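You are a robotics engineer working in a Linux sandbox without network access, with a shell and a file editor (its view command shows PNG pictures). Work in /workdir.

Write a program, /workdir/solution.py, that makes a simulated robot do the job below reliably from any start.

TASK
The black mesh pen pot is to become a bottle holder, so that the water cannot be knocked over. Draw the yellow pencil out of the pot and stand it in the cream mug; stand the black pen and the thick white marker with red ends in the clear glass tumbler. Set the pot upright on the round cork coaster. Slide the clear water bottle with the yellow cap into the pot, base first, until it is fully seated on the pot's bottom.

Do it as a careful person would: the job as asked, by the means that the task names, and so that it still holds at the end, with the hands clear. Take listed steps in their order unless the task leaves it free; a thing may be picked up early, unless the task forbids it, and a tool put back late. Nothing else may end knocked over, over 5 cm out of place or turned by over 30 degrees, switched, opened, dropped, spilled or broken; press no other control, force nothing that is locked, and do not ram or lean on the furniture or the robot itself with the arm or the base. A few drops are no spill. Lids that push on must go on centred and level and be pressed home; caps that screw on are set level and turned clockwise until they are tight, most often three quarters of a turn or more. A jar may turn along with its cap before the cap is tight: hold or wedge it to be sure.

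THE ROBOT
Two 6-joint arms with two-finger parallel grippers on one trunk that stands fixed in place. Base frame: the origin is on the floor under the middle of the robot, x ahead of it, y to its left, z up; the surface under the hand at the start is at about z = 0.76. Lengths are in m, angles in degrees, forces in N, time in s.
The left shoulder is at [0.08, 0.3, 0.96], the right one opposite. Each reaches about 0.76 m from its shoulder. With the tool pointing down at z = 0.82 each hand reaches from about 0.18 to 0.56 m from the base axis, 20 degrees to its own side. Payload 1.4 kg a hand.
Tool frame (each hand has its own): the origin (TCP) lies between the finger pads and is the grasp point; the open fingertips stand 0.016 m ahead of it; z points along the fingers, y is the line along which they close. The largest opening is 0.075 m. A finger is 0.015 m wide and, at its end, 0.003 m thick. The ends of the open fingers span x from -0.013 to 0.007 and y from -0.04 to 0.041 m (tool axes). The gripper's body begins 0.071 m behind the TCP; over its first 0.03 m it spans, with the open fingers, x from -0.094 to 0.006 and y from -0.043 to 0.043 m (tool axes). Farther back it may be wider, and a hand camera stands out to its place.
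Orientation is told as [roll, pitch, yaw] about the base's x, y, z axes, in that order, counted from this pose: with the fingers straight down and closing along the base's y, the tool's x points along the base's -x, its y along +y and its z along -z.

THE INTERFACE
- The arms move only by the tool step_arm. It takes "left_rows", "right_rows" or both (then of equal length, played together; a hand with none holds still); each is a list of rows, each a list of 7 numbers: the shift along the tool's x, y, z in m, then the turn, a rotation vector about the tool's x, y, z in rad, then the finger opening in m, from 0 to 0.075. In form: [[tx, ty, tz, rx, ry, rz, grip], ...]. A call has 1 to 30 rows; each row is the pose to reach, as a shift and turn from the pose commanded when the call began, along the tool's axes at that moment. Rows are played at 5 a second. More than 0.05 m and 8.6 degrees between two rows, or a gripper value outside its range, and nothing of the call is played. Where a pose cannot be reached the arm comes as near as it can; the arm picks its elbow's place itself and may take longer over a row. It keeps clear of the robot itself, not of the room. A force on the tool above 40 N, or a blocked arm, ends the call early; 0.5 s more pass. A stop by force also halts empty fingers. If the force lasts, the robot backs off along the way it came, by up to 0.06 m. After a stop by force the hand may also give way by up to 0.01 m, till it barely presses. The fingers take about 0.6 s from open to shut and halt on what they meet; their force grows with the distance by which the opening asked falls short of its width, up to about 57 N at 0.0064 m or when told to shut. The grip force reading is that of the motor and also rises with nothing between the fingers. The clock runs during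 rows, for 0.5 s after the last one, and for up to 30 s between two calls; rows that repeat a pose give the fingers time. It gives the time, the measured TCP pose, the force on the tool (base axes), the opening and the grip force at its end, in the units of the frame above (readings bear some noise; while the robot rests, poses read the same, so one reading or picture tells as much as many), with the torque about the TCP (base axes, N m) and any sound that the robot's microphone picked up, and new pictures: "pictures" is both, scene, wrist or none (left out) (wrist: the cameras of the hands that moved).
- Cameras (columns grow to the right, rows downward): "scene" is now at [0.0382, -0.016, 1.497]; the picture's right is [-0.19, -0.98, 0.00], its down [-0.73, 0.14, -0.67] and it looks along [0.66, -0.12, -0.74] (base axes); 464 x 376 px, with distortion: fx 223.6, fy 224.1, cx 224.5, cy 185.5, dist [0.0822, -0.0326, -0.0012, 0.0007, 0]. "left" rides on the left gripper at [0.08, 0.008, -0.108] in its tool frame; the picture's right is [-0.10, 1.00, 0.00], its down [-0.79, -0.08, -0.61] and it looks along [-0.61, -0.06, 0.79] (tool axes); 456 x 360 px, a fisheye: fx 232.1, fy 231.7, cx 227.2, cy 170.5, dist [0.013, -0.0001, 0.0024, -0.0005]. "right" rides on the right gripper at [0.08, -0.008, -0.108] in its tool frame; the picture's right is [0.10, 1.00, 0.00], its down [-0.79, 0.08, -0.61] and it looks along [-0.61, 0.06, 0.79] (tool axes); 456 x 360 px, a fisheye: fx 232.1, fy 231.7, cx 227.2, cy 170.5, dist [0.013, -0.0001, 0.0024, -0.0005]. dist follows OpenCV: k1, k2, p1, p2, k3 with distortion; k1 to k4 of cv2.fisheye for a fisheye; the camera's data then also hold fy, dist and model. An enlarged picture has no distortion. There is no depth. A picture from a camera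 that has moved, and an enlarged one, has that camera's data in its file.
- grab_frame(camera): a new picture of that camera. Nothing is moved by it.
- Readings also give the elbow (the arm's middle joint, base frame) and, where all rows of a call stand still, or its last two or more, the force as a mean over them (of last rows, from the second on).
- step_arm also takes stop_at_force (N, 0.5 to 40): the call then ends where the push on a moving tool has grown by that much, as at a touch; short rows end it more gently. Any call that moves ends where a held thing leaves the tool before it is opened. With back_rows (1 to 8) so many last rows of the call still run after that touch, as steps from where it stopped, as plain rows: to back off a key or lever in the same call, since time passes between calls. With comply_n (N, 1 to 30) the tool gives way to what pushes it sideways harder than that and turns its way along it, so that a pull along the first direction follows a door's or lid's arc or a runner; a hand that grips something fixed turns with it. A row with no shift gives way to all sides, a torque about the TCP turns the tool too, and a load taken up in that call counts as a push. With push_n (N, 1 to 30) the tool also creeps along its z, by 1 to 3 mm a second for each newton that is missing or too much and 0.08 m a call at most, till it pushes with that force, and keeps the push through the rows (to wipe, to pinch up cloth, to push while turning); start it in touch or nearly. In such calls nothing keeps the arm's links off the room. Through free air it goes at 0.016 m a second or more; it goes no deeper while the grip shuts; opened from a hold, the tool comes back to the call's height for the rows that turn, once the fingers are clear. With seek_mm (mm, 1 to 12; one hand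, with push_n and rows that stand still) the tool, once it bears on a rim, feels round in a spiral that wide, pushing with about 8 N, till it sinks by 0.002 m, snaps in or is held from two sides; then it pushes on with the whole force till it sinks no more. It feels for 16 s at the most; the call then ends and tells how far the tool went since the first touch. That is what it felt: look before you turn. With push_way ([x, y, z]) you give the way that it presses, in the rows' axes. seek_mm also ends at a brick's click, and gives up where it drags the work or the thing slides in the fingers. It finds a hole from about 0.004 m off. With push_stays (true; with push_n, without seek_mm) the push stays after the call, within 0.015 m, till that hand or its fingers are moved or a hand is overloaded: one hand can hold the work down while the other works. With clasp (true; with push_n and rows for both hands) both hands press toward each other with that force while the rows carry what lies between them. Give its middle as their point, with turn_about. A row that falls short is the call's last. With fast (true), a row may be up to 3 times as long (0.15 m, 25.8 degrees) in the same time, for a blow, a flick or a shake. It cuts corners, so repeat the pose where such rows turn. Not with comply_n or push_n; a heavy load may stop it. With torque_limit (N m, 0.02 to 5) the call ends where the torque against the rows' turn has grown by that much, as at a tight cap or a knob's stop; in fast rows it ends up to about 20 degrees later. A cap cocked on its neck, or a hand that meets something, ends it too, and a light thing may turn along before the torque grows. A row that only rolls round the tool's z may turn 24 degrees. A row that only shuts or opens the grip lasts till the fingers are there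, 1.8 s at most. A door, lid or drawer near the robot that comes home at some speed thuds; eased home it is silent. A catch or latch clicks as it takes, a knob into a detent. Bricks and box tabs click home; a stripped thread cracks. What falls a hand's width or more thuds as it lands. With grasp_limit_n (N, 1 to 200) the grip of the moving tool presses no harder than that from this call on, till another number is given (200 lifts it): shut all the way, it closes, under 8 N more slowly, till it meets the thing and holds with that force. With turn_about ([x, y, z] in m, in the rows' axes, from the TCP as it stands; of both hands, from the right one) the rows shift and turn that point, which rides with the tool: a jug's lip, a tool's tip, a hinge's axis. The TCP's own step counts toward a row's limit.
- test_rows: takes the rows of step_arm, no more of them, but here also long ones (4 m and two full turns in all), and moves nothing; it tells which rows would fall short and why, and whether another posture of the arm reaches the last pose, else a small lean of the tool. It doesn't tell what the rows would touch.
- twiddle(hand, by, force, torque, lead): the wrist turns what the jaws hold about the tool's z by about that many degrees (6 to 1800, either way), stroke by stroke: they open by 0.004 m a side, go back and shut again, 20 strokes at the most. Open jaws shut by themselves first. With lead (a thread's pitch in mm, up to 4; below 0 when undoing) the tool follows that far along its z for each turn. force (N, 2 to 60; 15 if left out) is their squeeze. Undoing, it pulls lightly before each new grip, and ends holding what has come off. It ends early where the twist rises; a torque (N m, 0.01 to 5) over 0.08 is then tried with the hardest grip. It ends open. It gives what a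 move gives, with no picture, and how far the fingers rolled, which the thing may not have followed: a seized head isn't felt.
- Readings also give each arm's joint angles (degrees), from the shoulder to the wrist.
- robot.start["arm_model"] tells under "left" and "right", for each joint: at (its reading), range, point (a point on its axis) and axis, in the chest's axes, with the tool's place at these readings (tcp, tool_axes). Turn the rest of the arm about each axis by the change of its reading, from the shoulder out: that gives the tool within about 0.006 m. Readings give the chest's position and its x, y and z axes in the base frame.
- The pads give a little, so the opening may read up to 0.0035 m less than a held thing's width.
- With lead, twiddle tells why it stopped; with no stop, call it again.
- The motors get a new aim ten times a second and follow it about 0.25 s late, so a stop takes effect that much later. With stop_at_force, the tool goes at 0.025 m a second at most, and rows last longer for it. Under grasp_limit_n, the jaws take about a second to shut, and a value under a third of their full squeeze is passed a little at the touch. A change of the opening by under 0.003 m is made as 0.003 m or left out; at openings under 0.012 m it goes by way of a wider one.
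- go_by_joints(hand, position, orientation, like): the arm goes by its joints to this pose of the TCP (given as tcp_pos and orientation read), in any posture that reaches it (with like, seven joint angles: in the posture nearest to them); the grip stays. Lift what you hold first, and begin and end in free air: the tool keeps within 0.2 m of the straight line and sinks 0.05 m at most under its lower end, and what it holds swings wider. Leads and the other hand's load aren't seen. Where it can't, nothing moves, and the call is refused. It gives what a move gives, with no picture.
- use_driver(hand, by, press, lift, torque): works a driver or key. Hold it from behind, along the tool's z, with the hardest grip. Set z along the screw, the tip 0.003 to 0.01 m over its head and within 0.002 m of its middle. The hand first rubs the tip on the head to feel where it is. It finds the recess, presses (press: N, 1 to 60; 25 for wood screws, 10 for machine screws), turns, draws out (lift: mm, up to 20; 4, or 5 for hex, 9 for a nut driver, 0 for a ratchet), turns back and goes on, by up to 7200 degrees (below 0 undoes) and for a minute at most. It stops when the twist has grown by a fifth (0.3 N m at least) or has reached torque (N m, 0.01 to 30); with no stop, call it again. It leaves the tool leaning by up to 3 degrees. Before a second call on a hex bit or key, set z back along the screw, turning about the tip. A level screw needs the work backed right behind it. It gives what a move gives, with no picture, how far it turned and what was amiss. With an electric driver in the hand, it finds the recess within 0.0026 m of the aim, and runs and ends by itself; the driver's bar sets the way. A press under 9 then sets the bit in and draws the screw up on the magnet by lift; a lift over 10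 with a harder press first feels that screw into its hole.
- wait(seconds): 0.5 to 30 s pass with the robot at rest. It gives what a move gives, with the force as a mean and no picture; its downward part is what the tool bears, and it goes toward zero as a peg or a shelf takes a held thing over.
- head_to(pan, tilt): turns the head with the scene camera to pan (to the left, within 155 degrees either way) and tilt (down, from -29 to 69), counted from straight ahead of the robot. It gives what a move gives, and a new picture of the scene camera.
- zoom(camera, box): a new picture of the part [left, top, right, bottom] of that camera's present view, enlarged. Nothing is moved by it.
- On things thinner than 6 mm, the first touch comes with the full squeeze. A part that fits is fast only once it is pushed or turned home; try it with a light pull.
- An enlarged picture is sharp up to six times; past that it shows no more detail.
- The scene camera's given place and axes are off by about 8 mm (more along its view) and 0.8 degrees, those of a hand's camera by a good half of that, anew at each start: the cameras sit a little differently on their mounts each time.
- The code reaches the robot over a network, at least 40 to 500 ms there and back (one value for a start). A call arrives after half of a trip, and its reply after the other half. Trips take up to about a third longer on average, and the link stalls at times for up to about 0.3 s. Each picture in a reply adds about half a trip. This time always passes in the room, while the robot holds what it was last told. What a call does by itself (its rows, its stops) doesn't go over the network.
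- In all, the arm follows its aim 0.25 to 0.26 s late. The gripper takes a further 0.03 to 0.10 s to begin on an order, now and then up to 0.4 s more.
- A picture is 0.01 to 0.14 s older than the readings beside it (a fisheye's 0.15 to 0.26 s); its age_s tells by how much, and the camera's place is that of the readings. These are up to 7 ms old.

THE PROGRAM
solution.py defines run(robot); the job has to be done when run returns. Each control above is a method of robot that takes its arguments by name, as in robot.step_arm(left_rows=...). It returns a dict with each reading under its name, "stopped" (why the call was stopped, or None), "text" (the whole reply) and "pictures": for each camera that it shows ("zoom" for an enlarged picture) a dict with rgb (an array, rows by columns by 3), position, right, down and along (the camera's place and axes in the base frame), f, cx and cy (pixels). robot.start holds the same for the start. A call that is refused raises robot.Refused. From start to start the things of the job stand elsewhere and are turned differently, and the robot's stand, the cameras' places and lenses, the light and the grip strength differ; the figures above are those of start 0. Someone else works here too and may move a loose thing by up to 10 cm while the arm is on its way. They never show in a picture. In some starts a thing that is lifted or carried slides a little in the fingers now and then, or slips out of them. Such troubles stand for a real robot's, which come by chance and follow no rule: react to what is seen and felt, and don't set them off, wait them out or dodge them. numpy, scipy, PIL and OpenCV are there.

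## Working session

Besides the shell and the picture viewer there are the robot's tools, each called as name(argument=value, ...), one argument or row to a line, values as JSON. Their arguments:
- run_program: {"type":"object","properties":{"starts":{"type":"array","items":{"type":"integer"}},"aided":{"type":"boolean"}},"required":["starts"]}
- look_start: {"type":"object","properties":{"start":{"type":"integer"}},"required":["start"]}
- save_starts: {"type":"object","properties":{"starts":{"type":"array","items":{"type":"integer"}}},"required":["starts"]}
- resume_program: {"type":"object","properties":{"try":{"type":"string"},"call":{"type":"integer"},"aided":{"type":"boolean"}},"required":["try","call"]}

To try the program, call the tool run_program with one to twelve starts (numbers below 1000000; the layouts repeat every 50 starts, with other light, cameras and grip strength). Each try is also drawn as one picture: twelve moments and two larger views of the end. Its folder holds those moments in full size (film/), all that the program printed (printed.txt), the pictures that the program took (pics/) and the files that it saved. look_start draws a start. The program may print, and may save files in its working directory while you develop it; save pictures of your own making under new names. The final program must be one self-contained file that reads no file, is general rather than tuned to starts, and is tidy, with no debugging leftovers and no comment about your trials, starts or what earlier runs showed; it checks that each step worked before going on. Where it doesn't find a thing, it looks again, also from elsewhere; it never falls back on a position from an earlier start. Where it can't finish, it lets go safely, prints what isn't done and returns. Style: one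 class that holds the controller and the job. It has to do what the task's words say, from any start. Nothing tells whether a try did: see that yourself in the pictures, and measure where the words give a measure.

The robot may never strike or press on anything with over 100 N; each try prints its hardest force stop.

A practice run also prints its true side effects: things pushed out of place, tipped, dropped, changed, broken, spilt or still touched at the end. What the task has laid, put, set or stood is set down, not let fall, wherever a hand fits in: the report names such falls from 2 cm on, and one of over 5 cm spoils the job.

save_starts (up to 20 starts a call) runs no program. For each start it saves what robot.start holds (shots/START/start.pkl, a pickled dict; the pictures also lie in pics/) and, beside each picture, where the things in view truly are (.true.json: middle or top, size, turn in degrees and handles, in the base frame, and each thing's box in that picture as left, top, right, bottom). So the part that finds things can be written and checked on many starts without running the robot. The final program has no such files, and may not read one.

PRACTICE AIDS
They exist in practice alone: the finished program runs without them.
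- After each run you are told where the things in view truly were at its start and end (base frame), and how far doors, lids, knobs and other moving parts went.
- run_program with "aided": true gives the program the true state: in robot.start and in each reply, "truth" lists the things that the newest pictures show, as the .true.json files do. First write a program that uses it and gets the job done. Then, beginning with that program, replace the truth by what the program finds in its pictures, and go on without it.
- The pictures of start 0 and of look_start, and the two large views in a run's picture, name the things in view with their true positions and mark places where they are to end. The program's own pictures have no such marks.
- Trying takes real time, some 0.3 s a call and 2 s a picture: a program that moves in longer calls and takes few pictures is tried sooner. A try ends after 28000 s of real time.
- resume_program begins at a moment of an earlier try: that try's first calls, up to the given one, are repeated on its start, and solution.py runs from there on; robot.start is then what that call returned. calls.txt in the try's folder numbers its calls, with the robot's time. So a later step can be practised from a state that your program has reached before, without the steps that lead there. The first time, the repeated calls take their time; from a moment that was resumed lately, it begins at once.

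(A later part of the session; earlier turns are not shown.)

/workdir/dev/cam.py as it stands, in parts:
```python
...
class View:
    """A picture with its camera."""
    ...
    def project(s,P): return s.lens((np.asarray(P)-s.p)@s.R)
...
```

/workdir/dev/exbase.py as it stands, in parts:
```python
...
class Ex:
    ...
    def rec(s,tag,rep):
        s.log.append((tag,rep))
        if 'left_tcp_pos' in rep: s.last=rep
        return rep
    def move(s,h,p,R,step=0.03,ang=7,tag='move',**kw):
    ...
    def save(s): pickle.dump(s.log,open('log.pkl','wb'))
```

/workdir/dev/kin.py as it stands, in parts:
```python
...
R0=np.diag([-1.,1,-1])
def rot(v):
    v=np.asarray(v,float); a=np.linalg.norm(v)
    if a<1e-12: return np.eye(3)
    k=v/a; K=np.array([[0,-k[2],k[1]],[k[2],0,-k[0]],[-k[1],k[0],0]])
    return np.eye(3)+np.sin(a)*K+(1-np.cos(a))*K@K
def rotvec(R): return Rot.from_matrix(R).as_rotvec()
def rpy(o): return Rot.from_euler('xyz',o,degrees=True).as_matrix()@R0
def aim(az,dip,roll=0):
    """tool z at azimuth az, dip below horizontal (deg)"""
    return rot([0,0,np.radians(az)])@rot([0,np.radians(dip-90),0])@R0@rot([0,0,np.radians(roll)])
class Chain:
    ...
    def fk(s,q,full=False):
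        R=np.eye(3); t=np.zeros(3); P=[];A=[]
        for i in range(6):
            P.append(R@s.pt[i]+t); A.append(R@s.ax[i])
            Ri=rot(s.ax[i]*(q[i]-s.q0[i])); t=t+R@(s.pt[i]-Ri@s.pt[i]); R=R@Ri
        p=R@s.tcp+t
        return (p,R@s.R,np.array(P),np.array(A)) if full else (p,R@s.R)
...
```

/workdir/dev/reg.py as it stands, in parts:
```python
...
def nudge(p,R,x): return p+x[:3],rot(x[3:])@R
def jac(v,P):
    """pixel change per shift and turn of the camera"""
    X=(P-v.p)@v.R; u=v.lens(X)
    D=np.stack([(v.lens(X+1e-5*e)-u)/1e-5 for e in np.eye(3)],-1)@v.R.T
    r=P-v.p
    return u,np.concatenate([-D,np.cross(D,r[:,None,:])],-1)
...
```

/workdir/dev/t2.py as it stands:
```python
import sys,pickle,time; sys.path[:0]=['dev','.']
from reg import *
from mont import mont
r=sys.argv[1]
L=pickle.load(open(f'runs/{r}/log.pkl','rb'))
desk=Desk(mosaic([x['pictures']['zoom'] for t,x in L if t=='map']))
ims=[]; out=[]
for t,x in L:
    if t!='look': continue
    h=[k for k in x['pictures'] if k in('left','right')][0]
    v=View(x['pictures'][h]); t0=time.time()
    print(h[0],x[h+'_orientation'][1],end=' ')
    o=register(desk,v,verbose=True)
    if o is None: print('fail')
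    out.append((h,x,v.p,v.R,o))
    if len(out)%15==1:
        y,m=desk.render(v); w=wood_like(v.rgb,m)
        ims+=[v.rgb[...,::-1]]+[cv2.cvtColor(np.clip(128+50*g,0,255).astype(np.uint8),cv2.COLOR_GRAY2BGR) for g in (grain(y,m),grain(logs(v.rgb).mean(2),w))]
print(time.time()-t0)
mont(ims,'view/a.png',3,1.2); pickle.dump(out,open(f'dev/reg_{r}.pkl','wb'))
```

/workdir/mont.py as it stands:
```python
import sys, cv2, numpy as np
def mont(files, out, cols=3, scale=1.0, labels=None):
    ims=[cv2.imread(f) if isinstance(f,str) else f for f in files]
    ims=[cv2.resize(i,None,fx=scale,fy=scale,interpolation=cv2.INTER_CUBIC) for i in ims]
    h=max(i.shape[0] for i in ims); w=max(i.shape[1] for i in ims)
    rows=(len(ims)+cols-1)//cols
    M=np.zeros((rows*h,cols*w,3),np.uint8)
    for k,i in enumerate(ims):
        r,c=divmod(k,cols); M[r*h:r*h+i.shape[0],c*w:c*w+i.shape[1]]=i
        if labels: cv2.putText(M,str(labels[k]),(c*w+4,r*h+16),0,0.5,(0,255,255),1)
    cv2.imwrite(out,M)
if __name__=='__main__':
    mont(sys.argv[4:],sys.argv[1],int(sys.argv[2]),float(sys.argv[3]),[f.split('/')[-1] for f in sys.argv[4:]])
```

View /workdir/view/a.png

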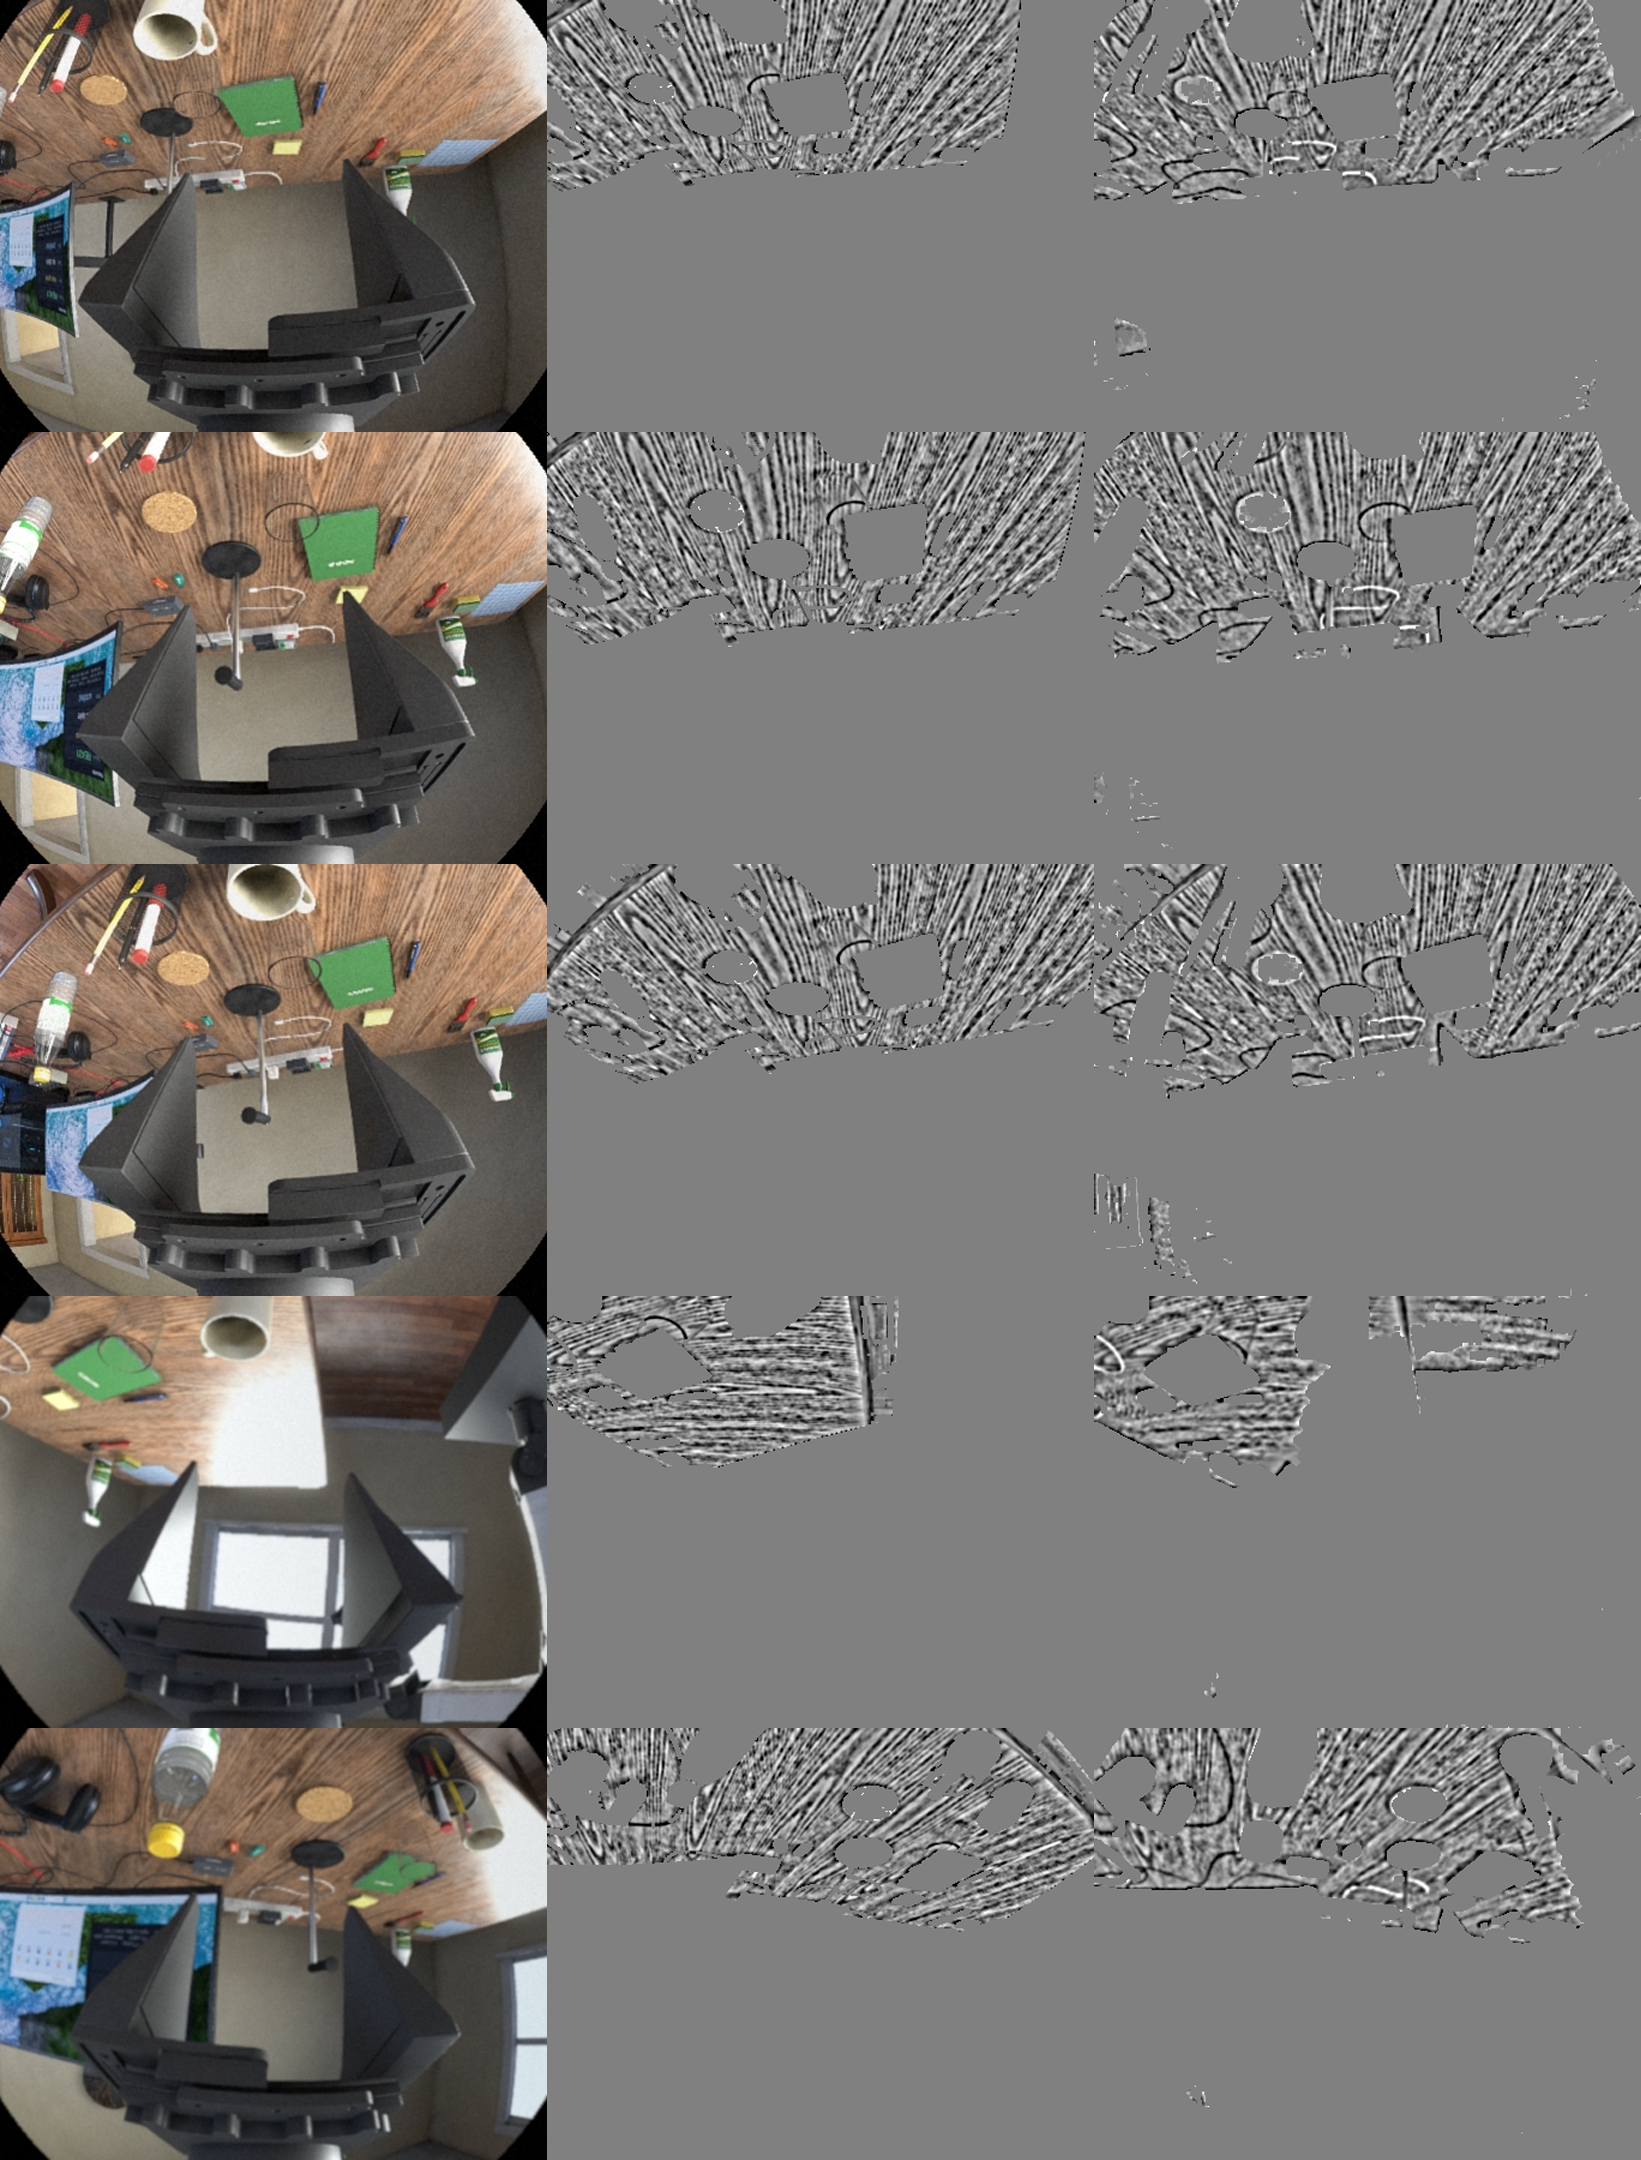

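```bash
cd /workdir; python3 dev/t2.py 004_start1 | awk 'NR%4==0'; cat > dev/t3.py <<'E'
import sys,pickle,time; sys.path[:0]=['dev','.']
from reg import *
np.set_printoptions(precision=2,suppress=True,linewidth=200)
r=sys.argv[1]
L=pickle.load(open(f'runs/{r}/log.pkl','rb')); st=L[0][1]
out=pickle.load(open(f'dev/reg_{r}.pkl','rb'))
m=View([x for t,x in L if t=='map'][0]['pictures']['zoom'])
V=[]
for h,x,p,R,o in out:
    if o is None: continue
    v=View(x['pictures'][h]); v.p0,v.R0=v.p,v.R; v.p,v.R=p,R; v.o=o; v.h=h; v.x=x; V.append(v)
def pts(o,p,R):
    d=o[0]@R.T; return p+d*((TABLE-p[2])/d[:,2:])
R00=m.R.copy()
for it in range(6):
    Hs=np.zeros((2,2)); b=np.zeros(2); keep=[]; chi=[]
    for v in V:
        P=pts(v.o,m.p,m.R); u,J=jac(v,P); S=v.o[2]
        Js=np.stack([(v.project(pts(v.o,m.p,rot(1e-5*e)@m.R))-u)/1e-5 for e in np.eye(3)[:2]],-1)
        rr=(S@(v.o[1]-u)[...,None])[...,0]; w=1/(1+(rr*rr).sum(1)/3); Jw=S@np.concatenate([J,Js],-1)
        H=np.einsum('n,nij,nik->jk',w,Jw,Jw); g=np.einsum('n,nij,ni->j',w,Jw,rr); Hi=np.linalg.inv(H[:6,:6])
        Hs+=H[6:,6:]-H[6:,:6]@Hi@H[:6,6:]; b+=g[6:]-H[6:,:6]@Hi@g[:6]; keep.append((Hi,H,g)); chi.append(np.median(np.linalg.norm(rr,axis=1))); v.H=H[:6,:6]
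    x=np.linalg.solve(Hs,b); m.R=rot([*x,0])@m.R
    for v,(Hi,H,g) in zip(V,keep): v.p,v.R=nudge(v.p,v.R,Hi@(g[:6]-H[:6,6:]@x))
    print(np.degrees(rotvec(m.R@R00.T)),np.mean(chi),np.degrees(np.sqrt(np.diag(np.linalg.inv(Hs)))))
pickle.dump((V,m),open(f'dev/ba_{r}.pkl','wb'))
for h in ('left','right'):
    C=Chain(st['arm_model'][h]); W=[v for v in V if v.h==h]
    Q=np.array([np.radians(np.array(v.x[h+'_joint angles'])[[0,1,3,4,5,6]]) for v in W])
    Tp=[np.array(v.x[h+'_tcp_pos']) for v in W]; TR=[rpy(v.x[h+'_orientation']) for v in W]
    print(h,'fk err',np.abs([C.fk(q)[0]-p for q,p in zip(Q,Tp)]).max()*1000)
    for v,q,p,R in zip(W,Q,Tp,TR):
        print(np.degrees(q).round(0),'cam',R.T@(v.p0-p)*1000,'dp',R.T@(v.p-v.p0)*1000,'dw',np.degrees(R.T@rotvec(v.R@v.R0.T)))
E
python3 dev/t3.py 004_start0
```

```text
l -51.7 n0 141 n 103 ncc 0.97 chi 0.75 dp [8.1 2.  3. ] dw [ 0.27 -1.56  0.1 ] sd [0.3 0.2 0.3] [0.01 0.04 0.02]
l -38.8 n0 185 n 114 ncc 0.96 chi 0.82 dp [ 8.  -2.1  2.2] dw [ 0.5 -1.9  0.5] sd [0.3 0.2 0.3] [0.02 0.03 0.02]
l -34.7 n0 223 n 142 ncc 0.96 chi 0.82 dp [ 9.  -6.9 -0. ] dw [ 0.02 -2.41  0.68] sd [0.2 0.2 0.2] [0.02 0.03 0.02]
l -29.7 n0 290 n 186 ncc 0.96 chi 0.88 dp [ 7.9 -1.1 -0. ] dw [ 0.41 -2.1  -0.15] sd [0.2 0.2 0.1] [0.01 0.02 0.01]
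l -38.4 n0 215 n 142 ncc 0.98 chi 0.61 dp [7.6 3.1 1.2] dw [ 0.56 -1.83  0.13] sd [0.2 0.2 0.2] [0.02 0.03 0.02]
l -35.0 n0 272 n 169 ncc 0.96 chi 0.94 dp [9.6 0.4 1.7] dw [ 0.5  -1.8   0.31] sd [0.2 0.1 0.2] [0.01 0.02 0.01]
l -34.5 n0 282 n 171 ncc 0.96 chi 0.90 dp [ 9.7 -1.   1.3] dw [ 0.59 -1.68  0.13] sd [0.2 0.1 0.2] [0.01 0.02 0.01]
r -39.6 n0 198 n 142 ncc 0.94 chi 0.63 dp [ 6.6 -1.2  1.2] dw [ 0.18  2.58 -0.94] sd [0.2 0.2 0.2] [0.02 0.03 0.02]
r -21.8 n0 220 n 144 ncc 0.94 chi 0.62 dp [ 7.8 -1.1  3.7] dw [-1.68  2.   -0.79] sd [0.3 0.2 0.3] [0.03 0.04 0.02]
r -46.7 n0 185 n 127 ncc 0.94 chi 0.67 dp [11.  -7.4 -2.6] dw [-2.49  1.93 -0.73] sd [0.2 0.2 0.3] [0.02 0.03 0.02]
r -59.7 n0 62 n 51 ncc 0.93 chi 0.76 dp [ 7.9 -2.2 -1.6] dw [-0.01  2.42 -0.39] sd [0.5 0.7 0.6] [0.04 0.06 0.05]
r -62.2 n0 66 n 57 ncc 0.92 chi 0.74 dp [ 6.8  1.  -1.7] dw [ 0.96  2.93 -0.82] sd [0.5 0.6 0.6] [0.03 0.07 0.05]
r -52.9 n0 143 n 91 ncc 0.92 chi 0.74 dp [ 6.5 -2.9 -1.1] dw [-1.13  2.3  -0.6 ] sd [0.4 0.3 0.4] [0.02 0.04 0.03]
r -35.3 n0 252 n 166 ncc 0.93 chi 0.64 dp [ 6.9 -1.5  2. ] dw [-0.9   2.46 -0.72] sd [0.2 0.2 0.2] [0.02 0.03 0.02]
r -35.1 n0 251 n 169 ncc 0.93 chi 0.65 dp [ 7. -2.  2.] dw [-0.9   2.51 -0.76] sd [0.2 0.2 0.2] [0.02 0.03 0.02]
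[-0.29 -0.25  0.  ] 0.6607495525366035 [0.02 0.01]
[-0.34 -0.3  -0.  ] 0.5973208705227622 [0.02 0.01]
[-0.35 -0.3  -0.  ] 0.5950698613311514 [0.02 0.01]
[-0.35 -0.31 -0.  ] 0.5941175183038538 [0.02 0.01]
[-0.35 -0.31 -0.  ] 0.594032866477801 [0.02 0.01]
[-0.35 -0.31 -0.  ] 0.5939844499036869 [0.02 0.01]
left fk err 0.7312956161551476
[ -0. -10.  97.  53.  90.   0.] cam [  79.32    7.96 -107.55] dp [0.43 7.45 0.27] dw [-0.7   0.47 -0.33]
[  3.  12.  91.  32. 115.  23.] cam [  79.46    7.22 -107.5 ] dp [-3.45 12.38  1.01] dw [-0.92  0.3   0.06]
[  5.  -6. 112.  11.  94.   2.] cam [  79.57    7.57 -107.33] dp [-2.23  7.61 -2.45] dw [-0.87  0.58 -0.26]
[ 19.  36.  54.  40. 106.  13.] cam [  79.43    7.55 -107.46] dp [-1.07  7.84 -0.4 ] dw [-1.06  0.42  0.18]
[ 33.  30.  64.  34.  73. -13.] cam [  79.76    7.86 -107.58] dp [-0.94 -0.48 -0.23] dw [-1.06  1.11 -0.21]
[ 10.  20.  80.  26. 108.  13.] cam [  79.92    7.14 -107.42] dp [-1.71  8.08 -1.42] dw [-0.75  0.42  0.19]
[ 10. -14. 101.  53. 110.  23.] cam [  79.85    7.54 -107.45] dp [-2.21 10.85  1.25] dw [-0.92  0.02 -0.01]
[27.  2. 84. 55. 87. -4.] cam [  79.43    8.15 -107.57] dp [0.45 2.06 0.32] dw [-1.17  0.59 -0.12]
[20.  1. 81. 75. 99. 19.] cam [  79.41    7.23 -107.61] dp [0.57 7.04 2.97] dw [-0.95  0.06  0.21]
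[  2. -26. 124.  31.  82.  -7.] cam [  79.26    7.69 -107.44] dp [ 0.14  4.37 -1.3 ] dw [-0.69  0.53 -0.27]
[ 30.   4.  96.  32. 120.  25.] cam [  79.48    7.7  -107.5 ] dp [-1.97  9.68 -0.21] dw [-1.12 -0.1   0.4 ]
[ 46.  50.  21.  76. 100.  15.] cam [  79.18    8.04 -107.69] dp [2.37 3.06 5.08] dw [-1.69  0.79  0.3 ]
[37.  1. 97. 39. 99.  9.] cam [  79.5     8.07 -107.56] dp [-1.58  2.68 -0.37] dw [-1.08  0.24  0.26]
[ 1. 20. 68. 46. 83. -7.] cam [  79.61    7.43 -107.52] dp [ 0.07  4.38 -0.41] dw [-0.68  0.72 -0.35]
[ 37.  26.  71.  33.  78. -10.] cam [  79.45    7.97 -107.67] dp [-0.27 -0.68  0.26] dw [-1.07  1.16 -0.02]
[21. 22. 53. 75. 98. 16.] cam [  79.49    7.46 -107.67] dp [0.07 6.17 1.95] dw [-0.99  0.19  0.17]
[ 24.  -5. 104.  43.  72. -21.] cam [  79.23    8.03 -107.81] dp [ 0.24 -1.04  0.48] dw [-0.96  0.95 -0.31]
[-3.  8. 84. 47. 99. 10.] cam [  79.49    7.39 -107.65] dp [-0.95  8.54  0.54] dw [-0.57  0.46 -0.04]
[ 26.  30.  70.  20. 117.  15.] cam [  79.56    7.78 -107.62] dp [-1.99  8.48 -1.23] dw [-1.1   0.34  0.47]
[ -3.   6.  90.  48. 105.  20.] cam [  79.4     7.48 -108.15] dp [-2.16 10.63  2.52] dw [-0.74  0.32 -0.02]
[ 16.  27.  72.  18. 108.   9.] cam [  79.83    7.57 -107.76] dp [-1.94  8.65 -2.03] dw [-1.06  0.52  0.14]
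[ 21.  17.  79.  33.  67. -17.] cam [  79.77    7.92 -107.55] dp [-1.08  0.69 -0.22] dw [-1.    0.8  -0.47]
[ 17.  29.  68.  31. 107.  12.] cam [  79.37    7.72 -107.82] dp [-0.7   5.52 -1.23] dw [-0.81  0.42  0.34]
[15.  2. 89. 54. 90.  0.] cam [  79.44    7.55 -107.52] dp [0.68 5.22 0.79] dw [-0.97  0.51 -0.19]
[16.  1. 90. 54. 90.  1.] cam [  79.49    7.69 -107.37] dp [1.05 3.89 0.61] dw [-0.88  0.47  0.04]
[15.  1. 90. 54. 90.  0.] cam [  79.58    7.5  -107.44] dp [0.77 4.89 0.57] dw [-0.88  0.44 -0.12]
[16.  2. 89. 54. 90.  1.] cam [  79.29    7.47 -107.61] dp [0.87 4.06 1.15] dw [-0.92  0.54  0.  ]
[16.  2. 89. 55. 90.  1.] cam [  79.33    7.93 -107.56] dp [0.71 3.75 1.13] dw [-0.9   0.49  0.02]
[16.  1. 90. 54. 90.  1.] cam [  79.43    7.94 -107.59] dp [0.69 4.22 0.87] dw [-0.94  0.47 -0.07]
[16.  1. 89. 55. 91.  1.] cam [  79.66    7.9  -107.51] dp [0.59 3.9  0.91] dw [-0.88  0.45  0.01]
[15.  1. 89. 55. 90.  0.] cam [  79.52    7.75 -107.85] dp [0.72 4.85 0.97] dw [-0.96  0.48 -0.17]
right fk err 0.6561884702622756
[ 0. -9. 97. 53. 90. -0.] cam [  79.29   -7.89 -106.97] dp [ 2.57  5.59 -4.56] dw [-1.38 -2.92  1.56]
[-10. -13. 100.  53.  77. -16.] cam [  79.43   -8.16 -107.07] dp [ 0.11  6.73 -4.31] dw [-0.45 -3.19  0.74]
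[ -5. -23. 120.  25.  89.  -1.] cam [  79.66   -8.06 -106.96] dp [-1.96  5.12 -7.91] dw [-1.26 -3.27  1.64]
[ 33.  52.  25.  52. 117.  19.] cam [  79.66   -8.35 -107.  ] dp [-21.28  14.04 -18.63] dw [-3.38 -5.41  4.67]
[ 23.  22.  58.  81.  80. -27.] cam [  79.81   -8.67 -107.53] dp [-2.76 18.67  6.27] dw [ 0.06 -2.64  0.99]
[  3.  32.  50.  38.  61. -16.] cam [  79.78   -8.66 -107.51] dp [-1.8  17.2   0.55] dw [-0.7  -2.82  0.1 ]
[ 34.  -6. 109.  24.  84.  -5.] cam [  79.85   -8.8  -107.34] dp [-6.39 16.47 -3.14] dw [-1.3  -2.77  1.19]
[ 33.  23.  66.  57.  81. -13.] cam [  80.02   -8.82 -107.28] dp [-3.59 20.93  2.27] dw [-0.7  -2.71  1.03]
[ 45.  45.  34.  56. 104.  14.] cam [  79.8    -8.77 -107.41] dp [ 0.14 18.09 -3.38] dw [-2.01 -2.31  2.24]
[  3.  32.  45.  78. 104.  28.] cam [  78.86   -7.94 -107.3 ] dp [ 5.72  2.24 -1.29] dw [-2.74 -2.09  2.21]
[ 45.  15.  70.  48.  76. -12.] cam [  80.19   -8.77 -107.7 ] dp [-8.98 21.7   3.72] dw [-0.52 -2.57  1.01]
[ 28.   2.  93.  44.  71. -20.] cam [  79.92   -8.81 -107.51] dp [-7.53 19.28  1.59] dw [-0.37 -2.65  0.47]
[ 10. -25. 113.  37. 120.  19.] cam [  79.67   -7.78 -106.82] dp [ -2.22   3.82 -10.23] dw [-2.59 -2.25  3.16]
[36. 26. 65. 25. 83. -4.] cam [  79.95   -8.58 -107.42] dp [-8.44 16.37 -7.3 ] dw [-1.26 -2.28  1.2 ]
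[ 45.  46.  28.  74.  73. -26.] cam [  80.49   -8.93 -107.77] dp [-14.72  19.34   2.99] dw [ 0.79 -4.02  0.56]
[22.  2. 89. 43. 90. -0.] cam [  79.63   -8.79 -107.09] dp [-0.89 15.99 -4.51] dw [-1.45 -2.89  1.41]
[-11.   9.  89.  23.  67. -13.] cam [  79.73   -8.42 -107.  ] dp [-5.93  9.43 -7.21] dw [-0.81 -2.82  0.32]
[ 23.   9.  81.  44. 103.  13.] cam [  80.     -8.32 -106.74] dp [ 0.55 10.89 -6.5 ] dw [-2.03 -2.53  2.23]
[ 49.  27.  50.  60. 116.  26.] cam [  79.53   -8.52 -107.15] dp [ 2.69 17.97 -6.36] dw [-2.4  -1.68  2.75]
[ 34. -23. 122.  28. 124.  22.] cam [  79.61   -8.22 -106.56] dp [ -2.    11.05 -10.51] dw [-2.58 -1.93  3.28]
[ 25.  -4.  95.  38. 105.  12.] cam [  79.67   -8.38 -106.96] dp [-0.07 13.47 -7.9 ] dw [-2.14 -2.64  2.22]
[ 23.  -5. 100.  44. 104.  14.] cam [  79.34   -8.22 -107.04] dp [ 1.66 11.77 -5.51] dw [-2.24 -2.53  2.08]
[  4. -12. 105.  31. 104.  10.] cam [  79.6    -8.15 -106.63] dp [-0.67  5.84 -9.2 ] dw [-2.04 -2.9   2.29]
[15.  2. 88. 54. 90.  0.] cam [  79.29   -8.34 -107.15] dp [ 1.88 11.49 -2.45] dw [-1.34 -2.94  1.63]
[16.  1. 90. 55. 90.  1.] cam [  79.54   -8.13 -107.26] dp [ 2.31 13.21 -2.3 ] dw [-1.5  -2.96  1.41]
[16.  2. 89. 55. 91.  1.] cam [  79.39   -8.37 -107.05] dp [ 2.21 12.81 -2.34] dw [-1.42 -2.97  1.47]
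[16.  1. 89. 55. 90.  0.] cam [  79.36   -8.58 -107.13] dp [ 2.34 11.65 -2.21] dw [-1.35 -3.01  1.6 ]
[15.  2. 89. 55. 90.  0.] cam [  79.47   -8.46 -107.08] dp [ 2.13 11.85 -2.16] dw [-1.39 -2.92  1.57]
[16.  1. 90. 54. 90.  1.] cam [  79.51   -8.7  -107.18] dp [ 2.11 11.46 -2.28] dw [-1.34 -2.99  1.63]
[16.  2. 89. 55. 90.  0.] cam [  79.29   -8.12 -107.02] dp [ 2.17 11.64 -2.14] dw [-1.33 -2.99  1.64]
[16.  2. 89. 55. 91.  1.] cam [  79.38   -8.34 -107.36] dp [ 2.23 12.66 -2.  ] dw [-1.43 -2.96  1.47]
```

```bash
cd /workdir; python3 dev/t3.py 004_start1 | head -7; cat > dev/t4.py <<'E'
import sys,pickle,time; sys.path[:0]=['dev','.']
from reg import *
np.set_printoptions(precision=2,suppress=True,linewidth=200)
r=sys.argv[1]
st=pickle.load(open(f'runs/{r}/log.pkl','rb'))[0][1]
V,m=pickle.load(open(f'dev/ba_{r}.pkl','rb'))
V=[v for v in V if abs(v.p[2]-v.p0[2])<0.015]
for v in V:
    h=v.h; C=Chain(st['arm_model'][h]); v.q=np.radians(np.array(v.x[h+'_joint angles'])[[0,1,3,4,5,6]])
    v.tp,v.tR,P,A=C.fk(v.q,True); v.J=np.r_[np.cross(A,v.p0-P).T,A.T]
    com=[(P[1]+P[2])/2,(P[2]+P[3])/2,(P[3]+P[4])/2,v.tp+v.tR@[-0.04,0,-0.11]]; ms=[1.4,1.0,0.5,0.8]; first=[1,2,3,5]
    v.tau=np.array([sum(A[j]@np.cross(c-P[j],[0,0,-9.8*mm]) for c,mm,f in zip(com,ms,first) if j<=f) for j in range(6)])
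    v.e=np.r_[v.p-v.p0,rotvec(v.R@v.R0.T)]
def design(v,kind):
    k=v.h=='right'; cols=[]; pri=[]
    # world: shift, yaw, scale
    for e in np.eye(3): cols.append(np.r_[e,0,0,0]); pri.append(0.01)
    cols.append(np.r_[np.cross([0,0,1],v.p0-m.p),0,0,1]); pri.append(0.02)
    cols.append(np.r_[v.p0-[m.p[0],m.p[1],TABLE],0,0,0]); pri.append(0.02)
    for a in (0,1):
        on=float(a==k)
        for e in v.tR.T: cols.append(on*np.r_[e,0,0,0]); pri.append(0.005)
        for e in v.tR.T: cols.append(on*np.r_[0,0,0,e]); pri.append(0.01)
        for j in range(6): cols.append(on*v.J[:,j]); pri.append(0.04)
        if 'c' in kind:
            for j in range(1,6): cols.append(on*v.J[:,j]*v.tau[j]); pri.append(0.004 if j<3 else 0.02)
        if 'g' in kind:
            for j in range(6): cols.append(on*v.J[:,j]*(v.q[j]-np.radians([15,10,80,45,90,0])[j])); pri.append(0.02)
        if 'b' in kind:
            for j in range(4,6): cols.append(on*v.J[:,j]*np.tanh(v.tau[j]/0.01)); pri.append(0.02)
    return np.array(cols).T,np.array(pri)
for kind in ['','c','g','cg','cgb']:
    H=0;g=0
    for v in V:
        D,pri=design(v,kind); W=np.linalg.inv(np.linalg.inv(v.H)+np.diag([0.0005]*3+[0.002]*3)**2); H=H+D.T@W@D; g=g+D.T@W@v.e
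    x=np.linalg.solve(H+np.diag(pri**-2.),g)
    E=np.array([(v.e-design(v,kind)[0]@x) for v in V]); E=np.c_[E[:,:3]*1000,np.degrees(E[:,3:])]
    print(kind,'rms',np.sqrt((E**2).mean(0)),'world',x[:3]*1000,np.degrees(x[3]),x[4]*100)
    n=(len(x)-5)//2
    for a in (0,1):
        y=x[5+a*n:5+(a+1)*n]; print('   cam',y[:3]*1000,np.degrees(y[3:6]),'off',np.degrees(y[6:12]),'rest',np.degrees(y[12:]))
    if kind==sys.argv[2]:
        for v,e in zip(V,E): print(v.h[0],np.degrees(v.q).round(0),v.tau,e)
E
python3 dev/t4.py 004_start0 x;python3 dev/t4.py 004_start1 x
```

```text
[-0.23  0.37  0.  ] 0.7337691721932577 [0.02 0.01]
[-0.27  0.45  0.  ] 0.6304673398204742 [0.02 0.01]
[-0.27  0.46  0.  ] 0.6188668741073843 [0.02 0.01]
[-0.27  0.47  0.  ] 0.615582896498855 [0.02 0.01]
[-0.27  0.47  0.  ] 0.6148431699082361 [0.02 0.01]
[-0.27  0.47  0.  ] 0.6146535521361078 [0.02 0.01]
left fk err 1.0599096802395014
 rms [0.56 1.15 1.4  0.23 0.19 0.15] world [-14.3    2.37   0.17] -1.0924809892203045 -0.17004992539961067
   cam [-7.42  3.78  5.32] [ 0.2   0.07 -0.07] off [-1.16  0.32 -0.15  0.36  1.08 -0.07] rest []
   cam [-6.59  0.01  1.55] [-0.36  0.21  0.09] off [ 1.2   0.05 -0.05 -3.14 -0.96  1.5 ] rest []
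c rms [0.52 1.15 1.38 0.21 0.17 0.13] world [-13.6    2.28  -0.12] -1.201228519005135 -0.12099434412524648
   cam [-7.95  3.87  5.94] [ 0.18 -0.12 -0.09] off [-1.19 -0.34  2.06 -0.02  1.14 -0.01] rest [ 0.05 -0.36  0.71  1.7  -0.  ]
   cam [-6.9   0.17  2.95] [-0.27  0.09  0.1 ] off [ 1.33 -0.36 -2.25 -2.68 -1.03  1.51] rest [ 0.04  0.42 -0.17  1.18 -0.01]
g rms [0.53 1.09 1.4  0.21 0.18 0.12] world [-14.72   2.38   0.69] -1.2092523755616111 0.04950707911451862
   cam [-7.22  3.74  5.9 ] [ 0.15  0.25 -0.09] off [-1.17 -0.07  0.46 -0.03  1.13  0.02] rest [-0.18  0.21 -0.25 -0.15 -0.17 -0.43]
   cam [-6.58  0.11  3.18] [-0.31  0.12  0.1 ] off [ 1.38 -0.04  0.06 -3.04 -0.97  1.53] rest [-0.21 -0.12 -0.27 -0.45 -0.35 -0.06]
cg rms [0.56 1.1  1.33 0.2  0.16 0.12] world [-14.62   2.3   -0.03] -1.2647792334374413 0.06730744972554523
   cam [-6.69  3.83  6.21] [ 0.1   0.15 -0.1 ] off [-1.21  1.49 -0.24 -0.13  1.09  0.01] rest [-0.23  0.06  0.6   0.4  -0.   -0.14  1.91 -0.12 -0.01 -0.13 -0.38]
   cam [-7.76  0.18  2.17] [-0.19  0.09  0.12] off [ 1.43 -2.77  0.42 -2.02 -1.08  1.5 ] rest [ 0.42 -0.01 -1.44  0.48 -0.01 -0.24 -3.09 -0.43 -1.04 -0.23 -0.05]
cgb rms [0.56 1.1  1.33 0.2  0.16 0.12] world [-14.59   2.31  -0.13] -1.2658673514576988 0.07270775619582659
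   cam [-6.87  3.85  6.3 ] [ 0.09  0.08 -0.1 ] off [-1.2   1.49 -0.21 -0.05  1.09  0.01] rest [-0.23  0.06  0.6   0.27 -0.   -0.14  1.91 -0.12 -0.02  0.01 -0.3   0.08 -0.12]
   cam [-7.86  0.19  2.21] [-0.19  0.05  0.12] off [ 1.43 -2.78  0.41 -1.98 -1.09  1.48] rest [ 0.42 -0.01 -1.44  0.3  -0.01 -0.23 -3.09 -0.43 -1.04 -0.14 -0.01  0.06 -0.53]
 rms [0.65 1.   1.12 0.26 0.2  0.22] world [ 2.68 -5.32  4.51] 1.3850773703728791 -0.7682240188675585
   cam [-1.94  4.18  1.6 ] [ 0.8   0.29 -0.13] off [ 1.73  0.21  0.28 -2.09  1.75 -0.18] rest []
   cam [-0.2   0.33 -3.36] [0.   0.01 0.04] off [-1.51  0.88  0.05  2.16  0.48  0.3 ] rest []
c rms [0.6  0.96 1.05 0.22 0.14 0.19] world [ 3.88 -5.38  4.34] 1.4815167960482587 -0.7093778647640618
   cam [-2.57  4.29  2.98] [ 0.72  0.08 -0.14] off [ 1.91 -0.36 -0.11 -2.05  1.76 -0.11] rest [ 0.04  0.11  0.31  2.24 -0.  ]
   cam [-0.55  0.39 -1.13] [ 0.11 -0.13  0.05] off [-1.49 -0.24  0.81  1.87  0.47  0.37] rest [ 0.08 -0.09  0.85  2.19  0.01]
g rms [0.59 0.94 1.03 0.23 0.14 0.17] world [ 2.48 -5.47  3.77] 1.467421791401261 -0.42589934565888543
   cam [-1.83  4.16  2.92] [ 0.67  0.26 -0.13] off [ 1.93  0.    0.36 -1.94  1.73 -0.08] rest [-0.27  0.01 -0.23 -0.44 -0.43 -0.24]
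   cam [-0.29  0.42 -1.86] [0.17 0.17 0.06] off [-1.39  0.31  0.52  2.12  0.45  0.4 ] rest [-0.29  0.34 -0.26 -0.5  -0.38 -0.46]
cg rms [0.61 0.92 0.91 0.23 0.13 0.17] world [ 2.19 -5.43  4.17] 1.4250809977175094 -0.44095039499965444
   cam [-2.1   4.15  2.97] [ 0.7   0.26 -0.13] off [ 1.89 -0.51  0.2  -1.51  1.76 -0.08] rest [ 0.07  0.07 -0.65  0.98 -0.   -0.27 -0.55 -0.35 -0.64 -0.19 -0.21]
   cam [-0.07  0.42 -1.23] [0.07 0.13 0.05] off [-1.36  2.27 -1.85  1.13  0.54  0.4 ] rest [-0.29  0.42  1.26  0.94  0.01 -0.32  2.4  -0.16  0.41 -0.2  -0.4 ]
cgb rms [0.61 0.92 0.92 0.23 0.13 0.17] world [ 2.22 -5.43  4.04] 1.4253761369252347 -0.4335063827845539
   cam [-2.22  4.17  3.01] [ 0.7   0.21 -0.13] off [ 1.89 -0.52  0.2  -1.45  1.76 -0.07] rest [ 0.07  0.07 -0.66  0.9  -0.   -0.27 -0.55 -0.35 -0.64 -0.11 -0.17  0.05 -0.1 ]
   cam [-0.31  0.41 -1.1 ] [0.09 0.03 0.05] off [-1.36  2.25 -1.85  1.26  0.52  0.4 ] rest [-0.29  0.42  1.23  0.43  0.01 -0.3   2.38 -0.16  0.4   0.05 -0.31  0.16  0.59]
```

```bash
cd /workdir; python3 - <<'E'
import json,pickle
for i in range(40):
    try: s=pickle.load(open(f'/workdir/shots/{i}/start.pkl','rb'))
    except: continue
    T={}
    for c in ['scene','left','right']:
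        for t in json.load(open(f'/workdir/shots/{i}/pics/000_{c}.true.json'))['things']: T[t['name']]=t
    P=s['pictures']
    print(i,s['right_tcp_pos'],s['right_orientation'],T['water bottle']['centre'][:2],T.get('control key',{}).get('centre'),P['scene']['rgb'].shape[:2],round(P['scene']['f']),P['left']['rgb'].shape[:2],round(P['left']['f']),P['left']['model'][0],P['scene']['position'])
E
cat > dev/ex3.py <<'E'
def zoom_at(e,cam,pic,P,half,tag):
    v=View(pic); u=v.project(np.array(P)); H,W=v.rgb.shape[:2]
    return e.rec(tag,e.r.zoom(camera=cam,box=[int(max(0,u[0]-half)),int(max(0,u[1]-half)),int(min(W,u[0]+half)),int(min(H,u[1]+half))]))
def run(robot):
    e=Ex(robot); e.verbose=True
    for h,sg in (('left',1),('right',-1)):
        e.move(h,[0.36,0.3*sg,1.02],aim(0,80))
        e.move(h,[0.30,0.36*sg,1.08],aim(10*sg,60))
    sc=e.rec('head',robot.head_to(pan=0,tilt=50))['pictures']['scene']
    p=np.array([0.45,0.0,1.1]); d=p-sc['position']; d/=np.linalg.norm(d)
    z=np.array([0,-1.,0]); o=np.cross(d,z)
    e.move('left',[0.42,0.1,1.1],aim(-50,30))
    for R in (np.c_[d,np.cross(z,d),z],np.c_[np.cross(d,z)*np.sign(-np.cross(d,z)[2]),np.cross(z,np.cross(d,z)*np.sign(-np.cross(d,z)[2])),z]):
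        e.move('left',p,R)
        for g in (0.075,0.02):
            e.grip['left']=g; e.move('left',p,R); e.move('left',p,R,tag='pose')
            zoom_at(e,'scene',sc,p-0.11*z,75,'big'); zoom_at(e,'scene',sc,p-0.035*z,36,'small')
    e.save()
E
cat dev/kin.py dev/cam.py dev/exbase.py dev/ex3.py > solution.py
```

```text
0 [0.3943, -0.3008, 0.8842] [-0.3, 0.7, 0.3] [0.524, -0.266] [0.417, -0.589, 0.785] (376, 464) 224 (360, 456) 232 f [ 0.0382 -0.016   1.497 ]
1 [0.399, -0.3008, 0.8844] [-0.3, -0.4, 0.4] [0.586, -0.176] [0.417, -0.539, 0.785] (376, 464) 203 (360, 456) 232 f [0.0233 0.0153 1.4797]
2 [0.3029, -0.3, 0.8844] [0.4, 0.6, 0.1] [0.484, -0.292] [0.467, -0.589, 0.785] (376, 464) 226 (360, 456) 232 f [ 0.0384 -0.0019  1.4951]
3 [0.4988, -0.2992, 0.8817] [0.2, -0.7, 0.3] [0.392, -0.225] None (376, 464) 229 (360, 456) 232 f [ 0.0364 -0.0104  1.4932]
4 [0.3053, -0.302, 0.8843] [-0.3, 0.0, 0.0] [0.483, -0.322] [0.467, -0.639, 0.785] (376, 464) 194 (360, 456) 232 f [ 0.0423 -0.0147  1.503 ]
5 [0.398, -0.3004, 0.8845] [-0.3, -0.2, 0.3] [0.581, -0.251] [0.467, -0.639, 0.785] (376, 464) 210 (360, 456) 232 f [0.0416 0.0118 1.5011]
6 [0.3054, -0.3004, 0.8848] [-0.5, 0.0, 0.5] [0.491, -0.294] [0.417, -0.589, 0.785] (376, 464) 198 (360, 456) 232 f [0.0394 0.0068 1.4968]
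7 [0.3977, -0.2978, 0.8847] [0.2, -0.3, 0.6] [0.475, -0.135] [0.417, -0.539, 0.785] (376, 464) 226 (360, 456) 232 f [0.0268 0.0191 1.484 ]
8 [0.3949, -0.3025, 0.8846] [-0.4, 0.5, 0.0] [0.483, -0.104] [0.467, -0.589, 0.785] (376, 464) 192 (360, 456) 232 f [0.0314 0.0159 1.4881]
9 [0.3994, -0.3002, 0.8849] [-0.4, -0.6, 0.4] [0.528, -0.266] [0.467, -0.589, 0.785] (376, 464) 237 (360, 456) 232 f [ 0.0314 -0.0065  1.4865]
10 [0.3979, -0.2996, 0.8844] [-0.4, -0.2, 0.5] [0.62, -0.21] [0.417, -0.639, 0.785] (376, 464) 190 (360, 456) 232 f [ 0.0295 -0.0019  1.4841]
11 [0.398, -0.3003, 0.8845] [-0.4, -0.2, 0.4] [0.615, -0.163] [0.417, -0.589, 0.785] (376, 464) 217 (360, 456) 232 f [3.9600e-02 2.0000e-04 1.4967e+00]
12 [0.3983, -0.2999, 0.8846] [-0.3, -0.3, 0.5] [0.595, -0.251] [0.467, -0.589, 0.785] (376, 464) 197 (360, 456) 232 f [0.0426 0.0082 1.5021]
13 [0.3961, -0.303, 0.8841] [-0.3, 0.2, 0.0] [0.57, -0.166] [0.417, -0.539, 0.785] (376, 464) 212 (360, 456) 232 f [0.0354 0.0072 1.4914]
14 [0.3058, -0.3031, 0.8845] [-0.5, -0.1, -0.1] [0.419, -0.264] [0.367, -0.639, 0.785] (376, 464) 189 (360, 456) 232 f [ 0.0168 -0.0118  1.4736]
15 [0.3985, -0.2988, 0.8867] [-0.3, -0.6, 0.6] [0.511, -0.326] [0.417, -0.639, 0.785] (376, 464) 195 (360, 456) 232 f [0.0343 0.0021 1.4896]
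16 [0.3047, -0.3001, 0.8839] [0.4, 0.2, 0.2] [0.468, -0.334] [0.417, -0.639, 0.785] (376, 464) 188 (360, 456) 232 f [ 0.0211 -0.0106  1.4768]
17 [0.3981, -0.3026, 0.8848] [-0.3, -0.3, 0.1] [0.467, -0.017] [0.417, -0.589, 0.785] (376, 464) 224 (360, 456) 232 f [0.0282 0.0093 1.4834]
18 [0.3973, -0.2998, 0.8844] [-0.4, -0.1, 0.5] [0.504, -0.127] [0.467, -0.539, 0.785] (376, 464) 224 (360, 456) 232 f [0.0328 0.0161 1.4898]
19 [0.3985, -0.3011, 0.8848] [0.3, -0.3, 0.0] [0.446, -0.049] [0.417, -0.589, 0.785] (376, 464) 234 (360, 456) 232 f [0.0375 0.0077 1.4943]
20 [0.3974, -0.3002, 0.8845] [0.4, -0.1, 0.0] [0.437, -0.091] [0.417, -0.639, 0.785] (376, 464) 192 (360, 456) 232 f [0.0261 0.0047 1.4809]
21 [0.398, -0.3003, 0.8845] [-0.4, -0.2, 0.5] [0.433, -0.167] [0.417, -0.589, 0.785] (376, 464) 207 (360, 456) 232 f [ 0.0337 -0.003   1.4889]
22 [0.3966, -0.3002, 0.8847] [-0.4, 0.1, 0.5] [0.469, -0.151] [0.417, -0.539, 0.785] (376, 464) 223 (360, 456) 232 f [0.0354 0.0158 1.4929]
23 [0.3978, -0.3002, 0.8845] [-0.4, -0.2, 0.5] [0.492, -0.141] [0.417, -0.589, 0.785] (376, 464) 223 (360, 456) 232 f [0.027  0.0129 1.4826]
24 [0.3054, -0.3014, 0.884] [-0.4, 0.1, 0.4] [0.473, -0.237] [0.417, -0.589, 0.785] (376, 464) 192 (360, 456) 232 f [ 0.0303 -0.0207  1.4881]
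25 [0.3974, -0.2994, 0.8843] [-0.3, 0.0, 0.6] [0.459, -0.199] [0.417, -0.589, 0.785] (376, 464) 236 (360, 456) 232 f [ 0.0378 -0.0108  1.4953]
26 [0.3985, -0.3005, 0.8847] [0.4, -0.3, -0.1] [0.413, -0.156] [0.367, -0.589, 0.785] (376, 464) 202 (360, 456) 232 f [0.031  0.0197 1.4886]
27 [0.3071, -0.3027, 0.8853] [-0.4, -0.7, 0.0] [0.431, -0.23] [0.367, -0.639, 0.785] (376, 464) 225 (360, 456) 232 f [0.028  0.0024 1.4827]
29 [0.3067, -0.3004, 0.8848] [0.3, -0.3, 0.1] [0.5, -0.235] [0.367, -0.589, 0.785] (376, 464) 191 (360, 456) 232 f [ 0.026  -0.0062  1.4809]
30 [0.3055, -0.3023, 0.8844] [-0.3, 0.0, 0.0] [0.481, -0.337] [0.417, -0.639, 0.785] (376, 464) 193 (360, 456) 232 f [ 0.0341 -0.0049  1.4896]
31 [0.306, -0.3025, 0.8845] [-0.4, -0.1, -0.1] [0.493, -0.252] [0.467, -0.639, 0.785] (376, 464) 224 (360, 456) 232 f [ 0.0323 -0.0089  1.4878]
32 [0.3965, -0.2995, 0.8843] [-0.4, 0.2, 0.5] [0.637, -0.18] [0.467, -0.589, 0.785] (376, 464) 208 (360, 456) 232 f [0.0398 0.0205 1.5008]
33 [0.3965, -0.2998, 0.8842] [-0.4, 0.1, 0.6] [0.494, -0.141] [0.417, -0.589, 0.785] (376, 464) 209 (360, 456) 232 f [0.0183 0.0119 1.4747]
34 [0.3969, -0.3007, 0.8846] [0.4, 0.1, 0.1] [0.462, -0.11] [0.367, -0.539, 0.785] (376, 464) 220 (360, 456) 232 f [0.0223 0.017  1.479 ]
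35 [0.3953, -0.3026, 0.8859] [-0.3, 0.5, 0.1] [0.523, -0.331] [0.417, -0.639, 0.785] (376, 464) 228 (360, 456) 232 f [ 3.2400e-02 -8.0000e-04  1.4874e+00]
36 [0.3978, -0.3028, 0.8844] [-0.3, -0.2, 0.0] [0.602, -0.206] [0.467, -0.589, 0.785] (376, 464) 238 (360, 456) 232 f [ 0.0307 -0.0086  1.486 ]
37 [0.3975, -0.2994, 0.8844] [-0.2, -0.1, 0.6] [0.385, -0.086] [0.367, -0.589, 0.785] (376, 464) 236 (360, 456) 232 f [0.0321 0.022  1.4907]
38 [0.3963, -0.3004, 0.8846] [0.4, 0.1, 0.1] [0.607, -0.157] [0.417, -0.589, 0.785] (376, 464) 188 (360, 456) 232 f [0.0303 0.0115 1.486 ]
39 [0.3066, -0.3002, 0.8847] [0.3, -0.3, 0.0] [0.484, -0.267] [0.417, -0.639, 0.785] (376, 464) 210 (360, 456) 232 f [ 0.0414 -0.0076  1.5   ]
```

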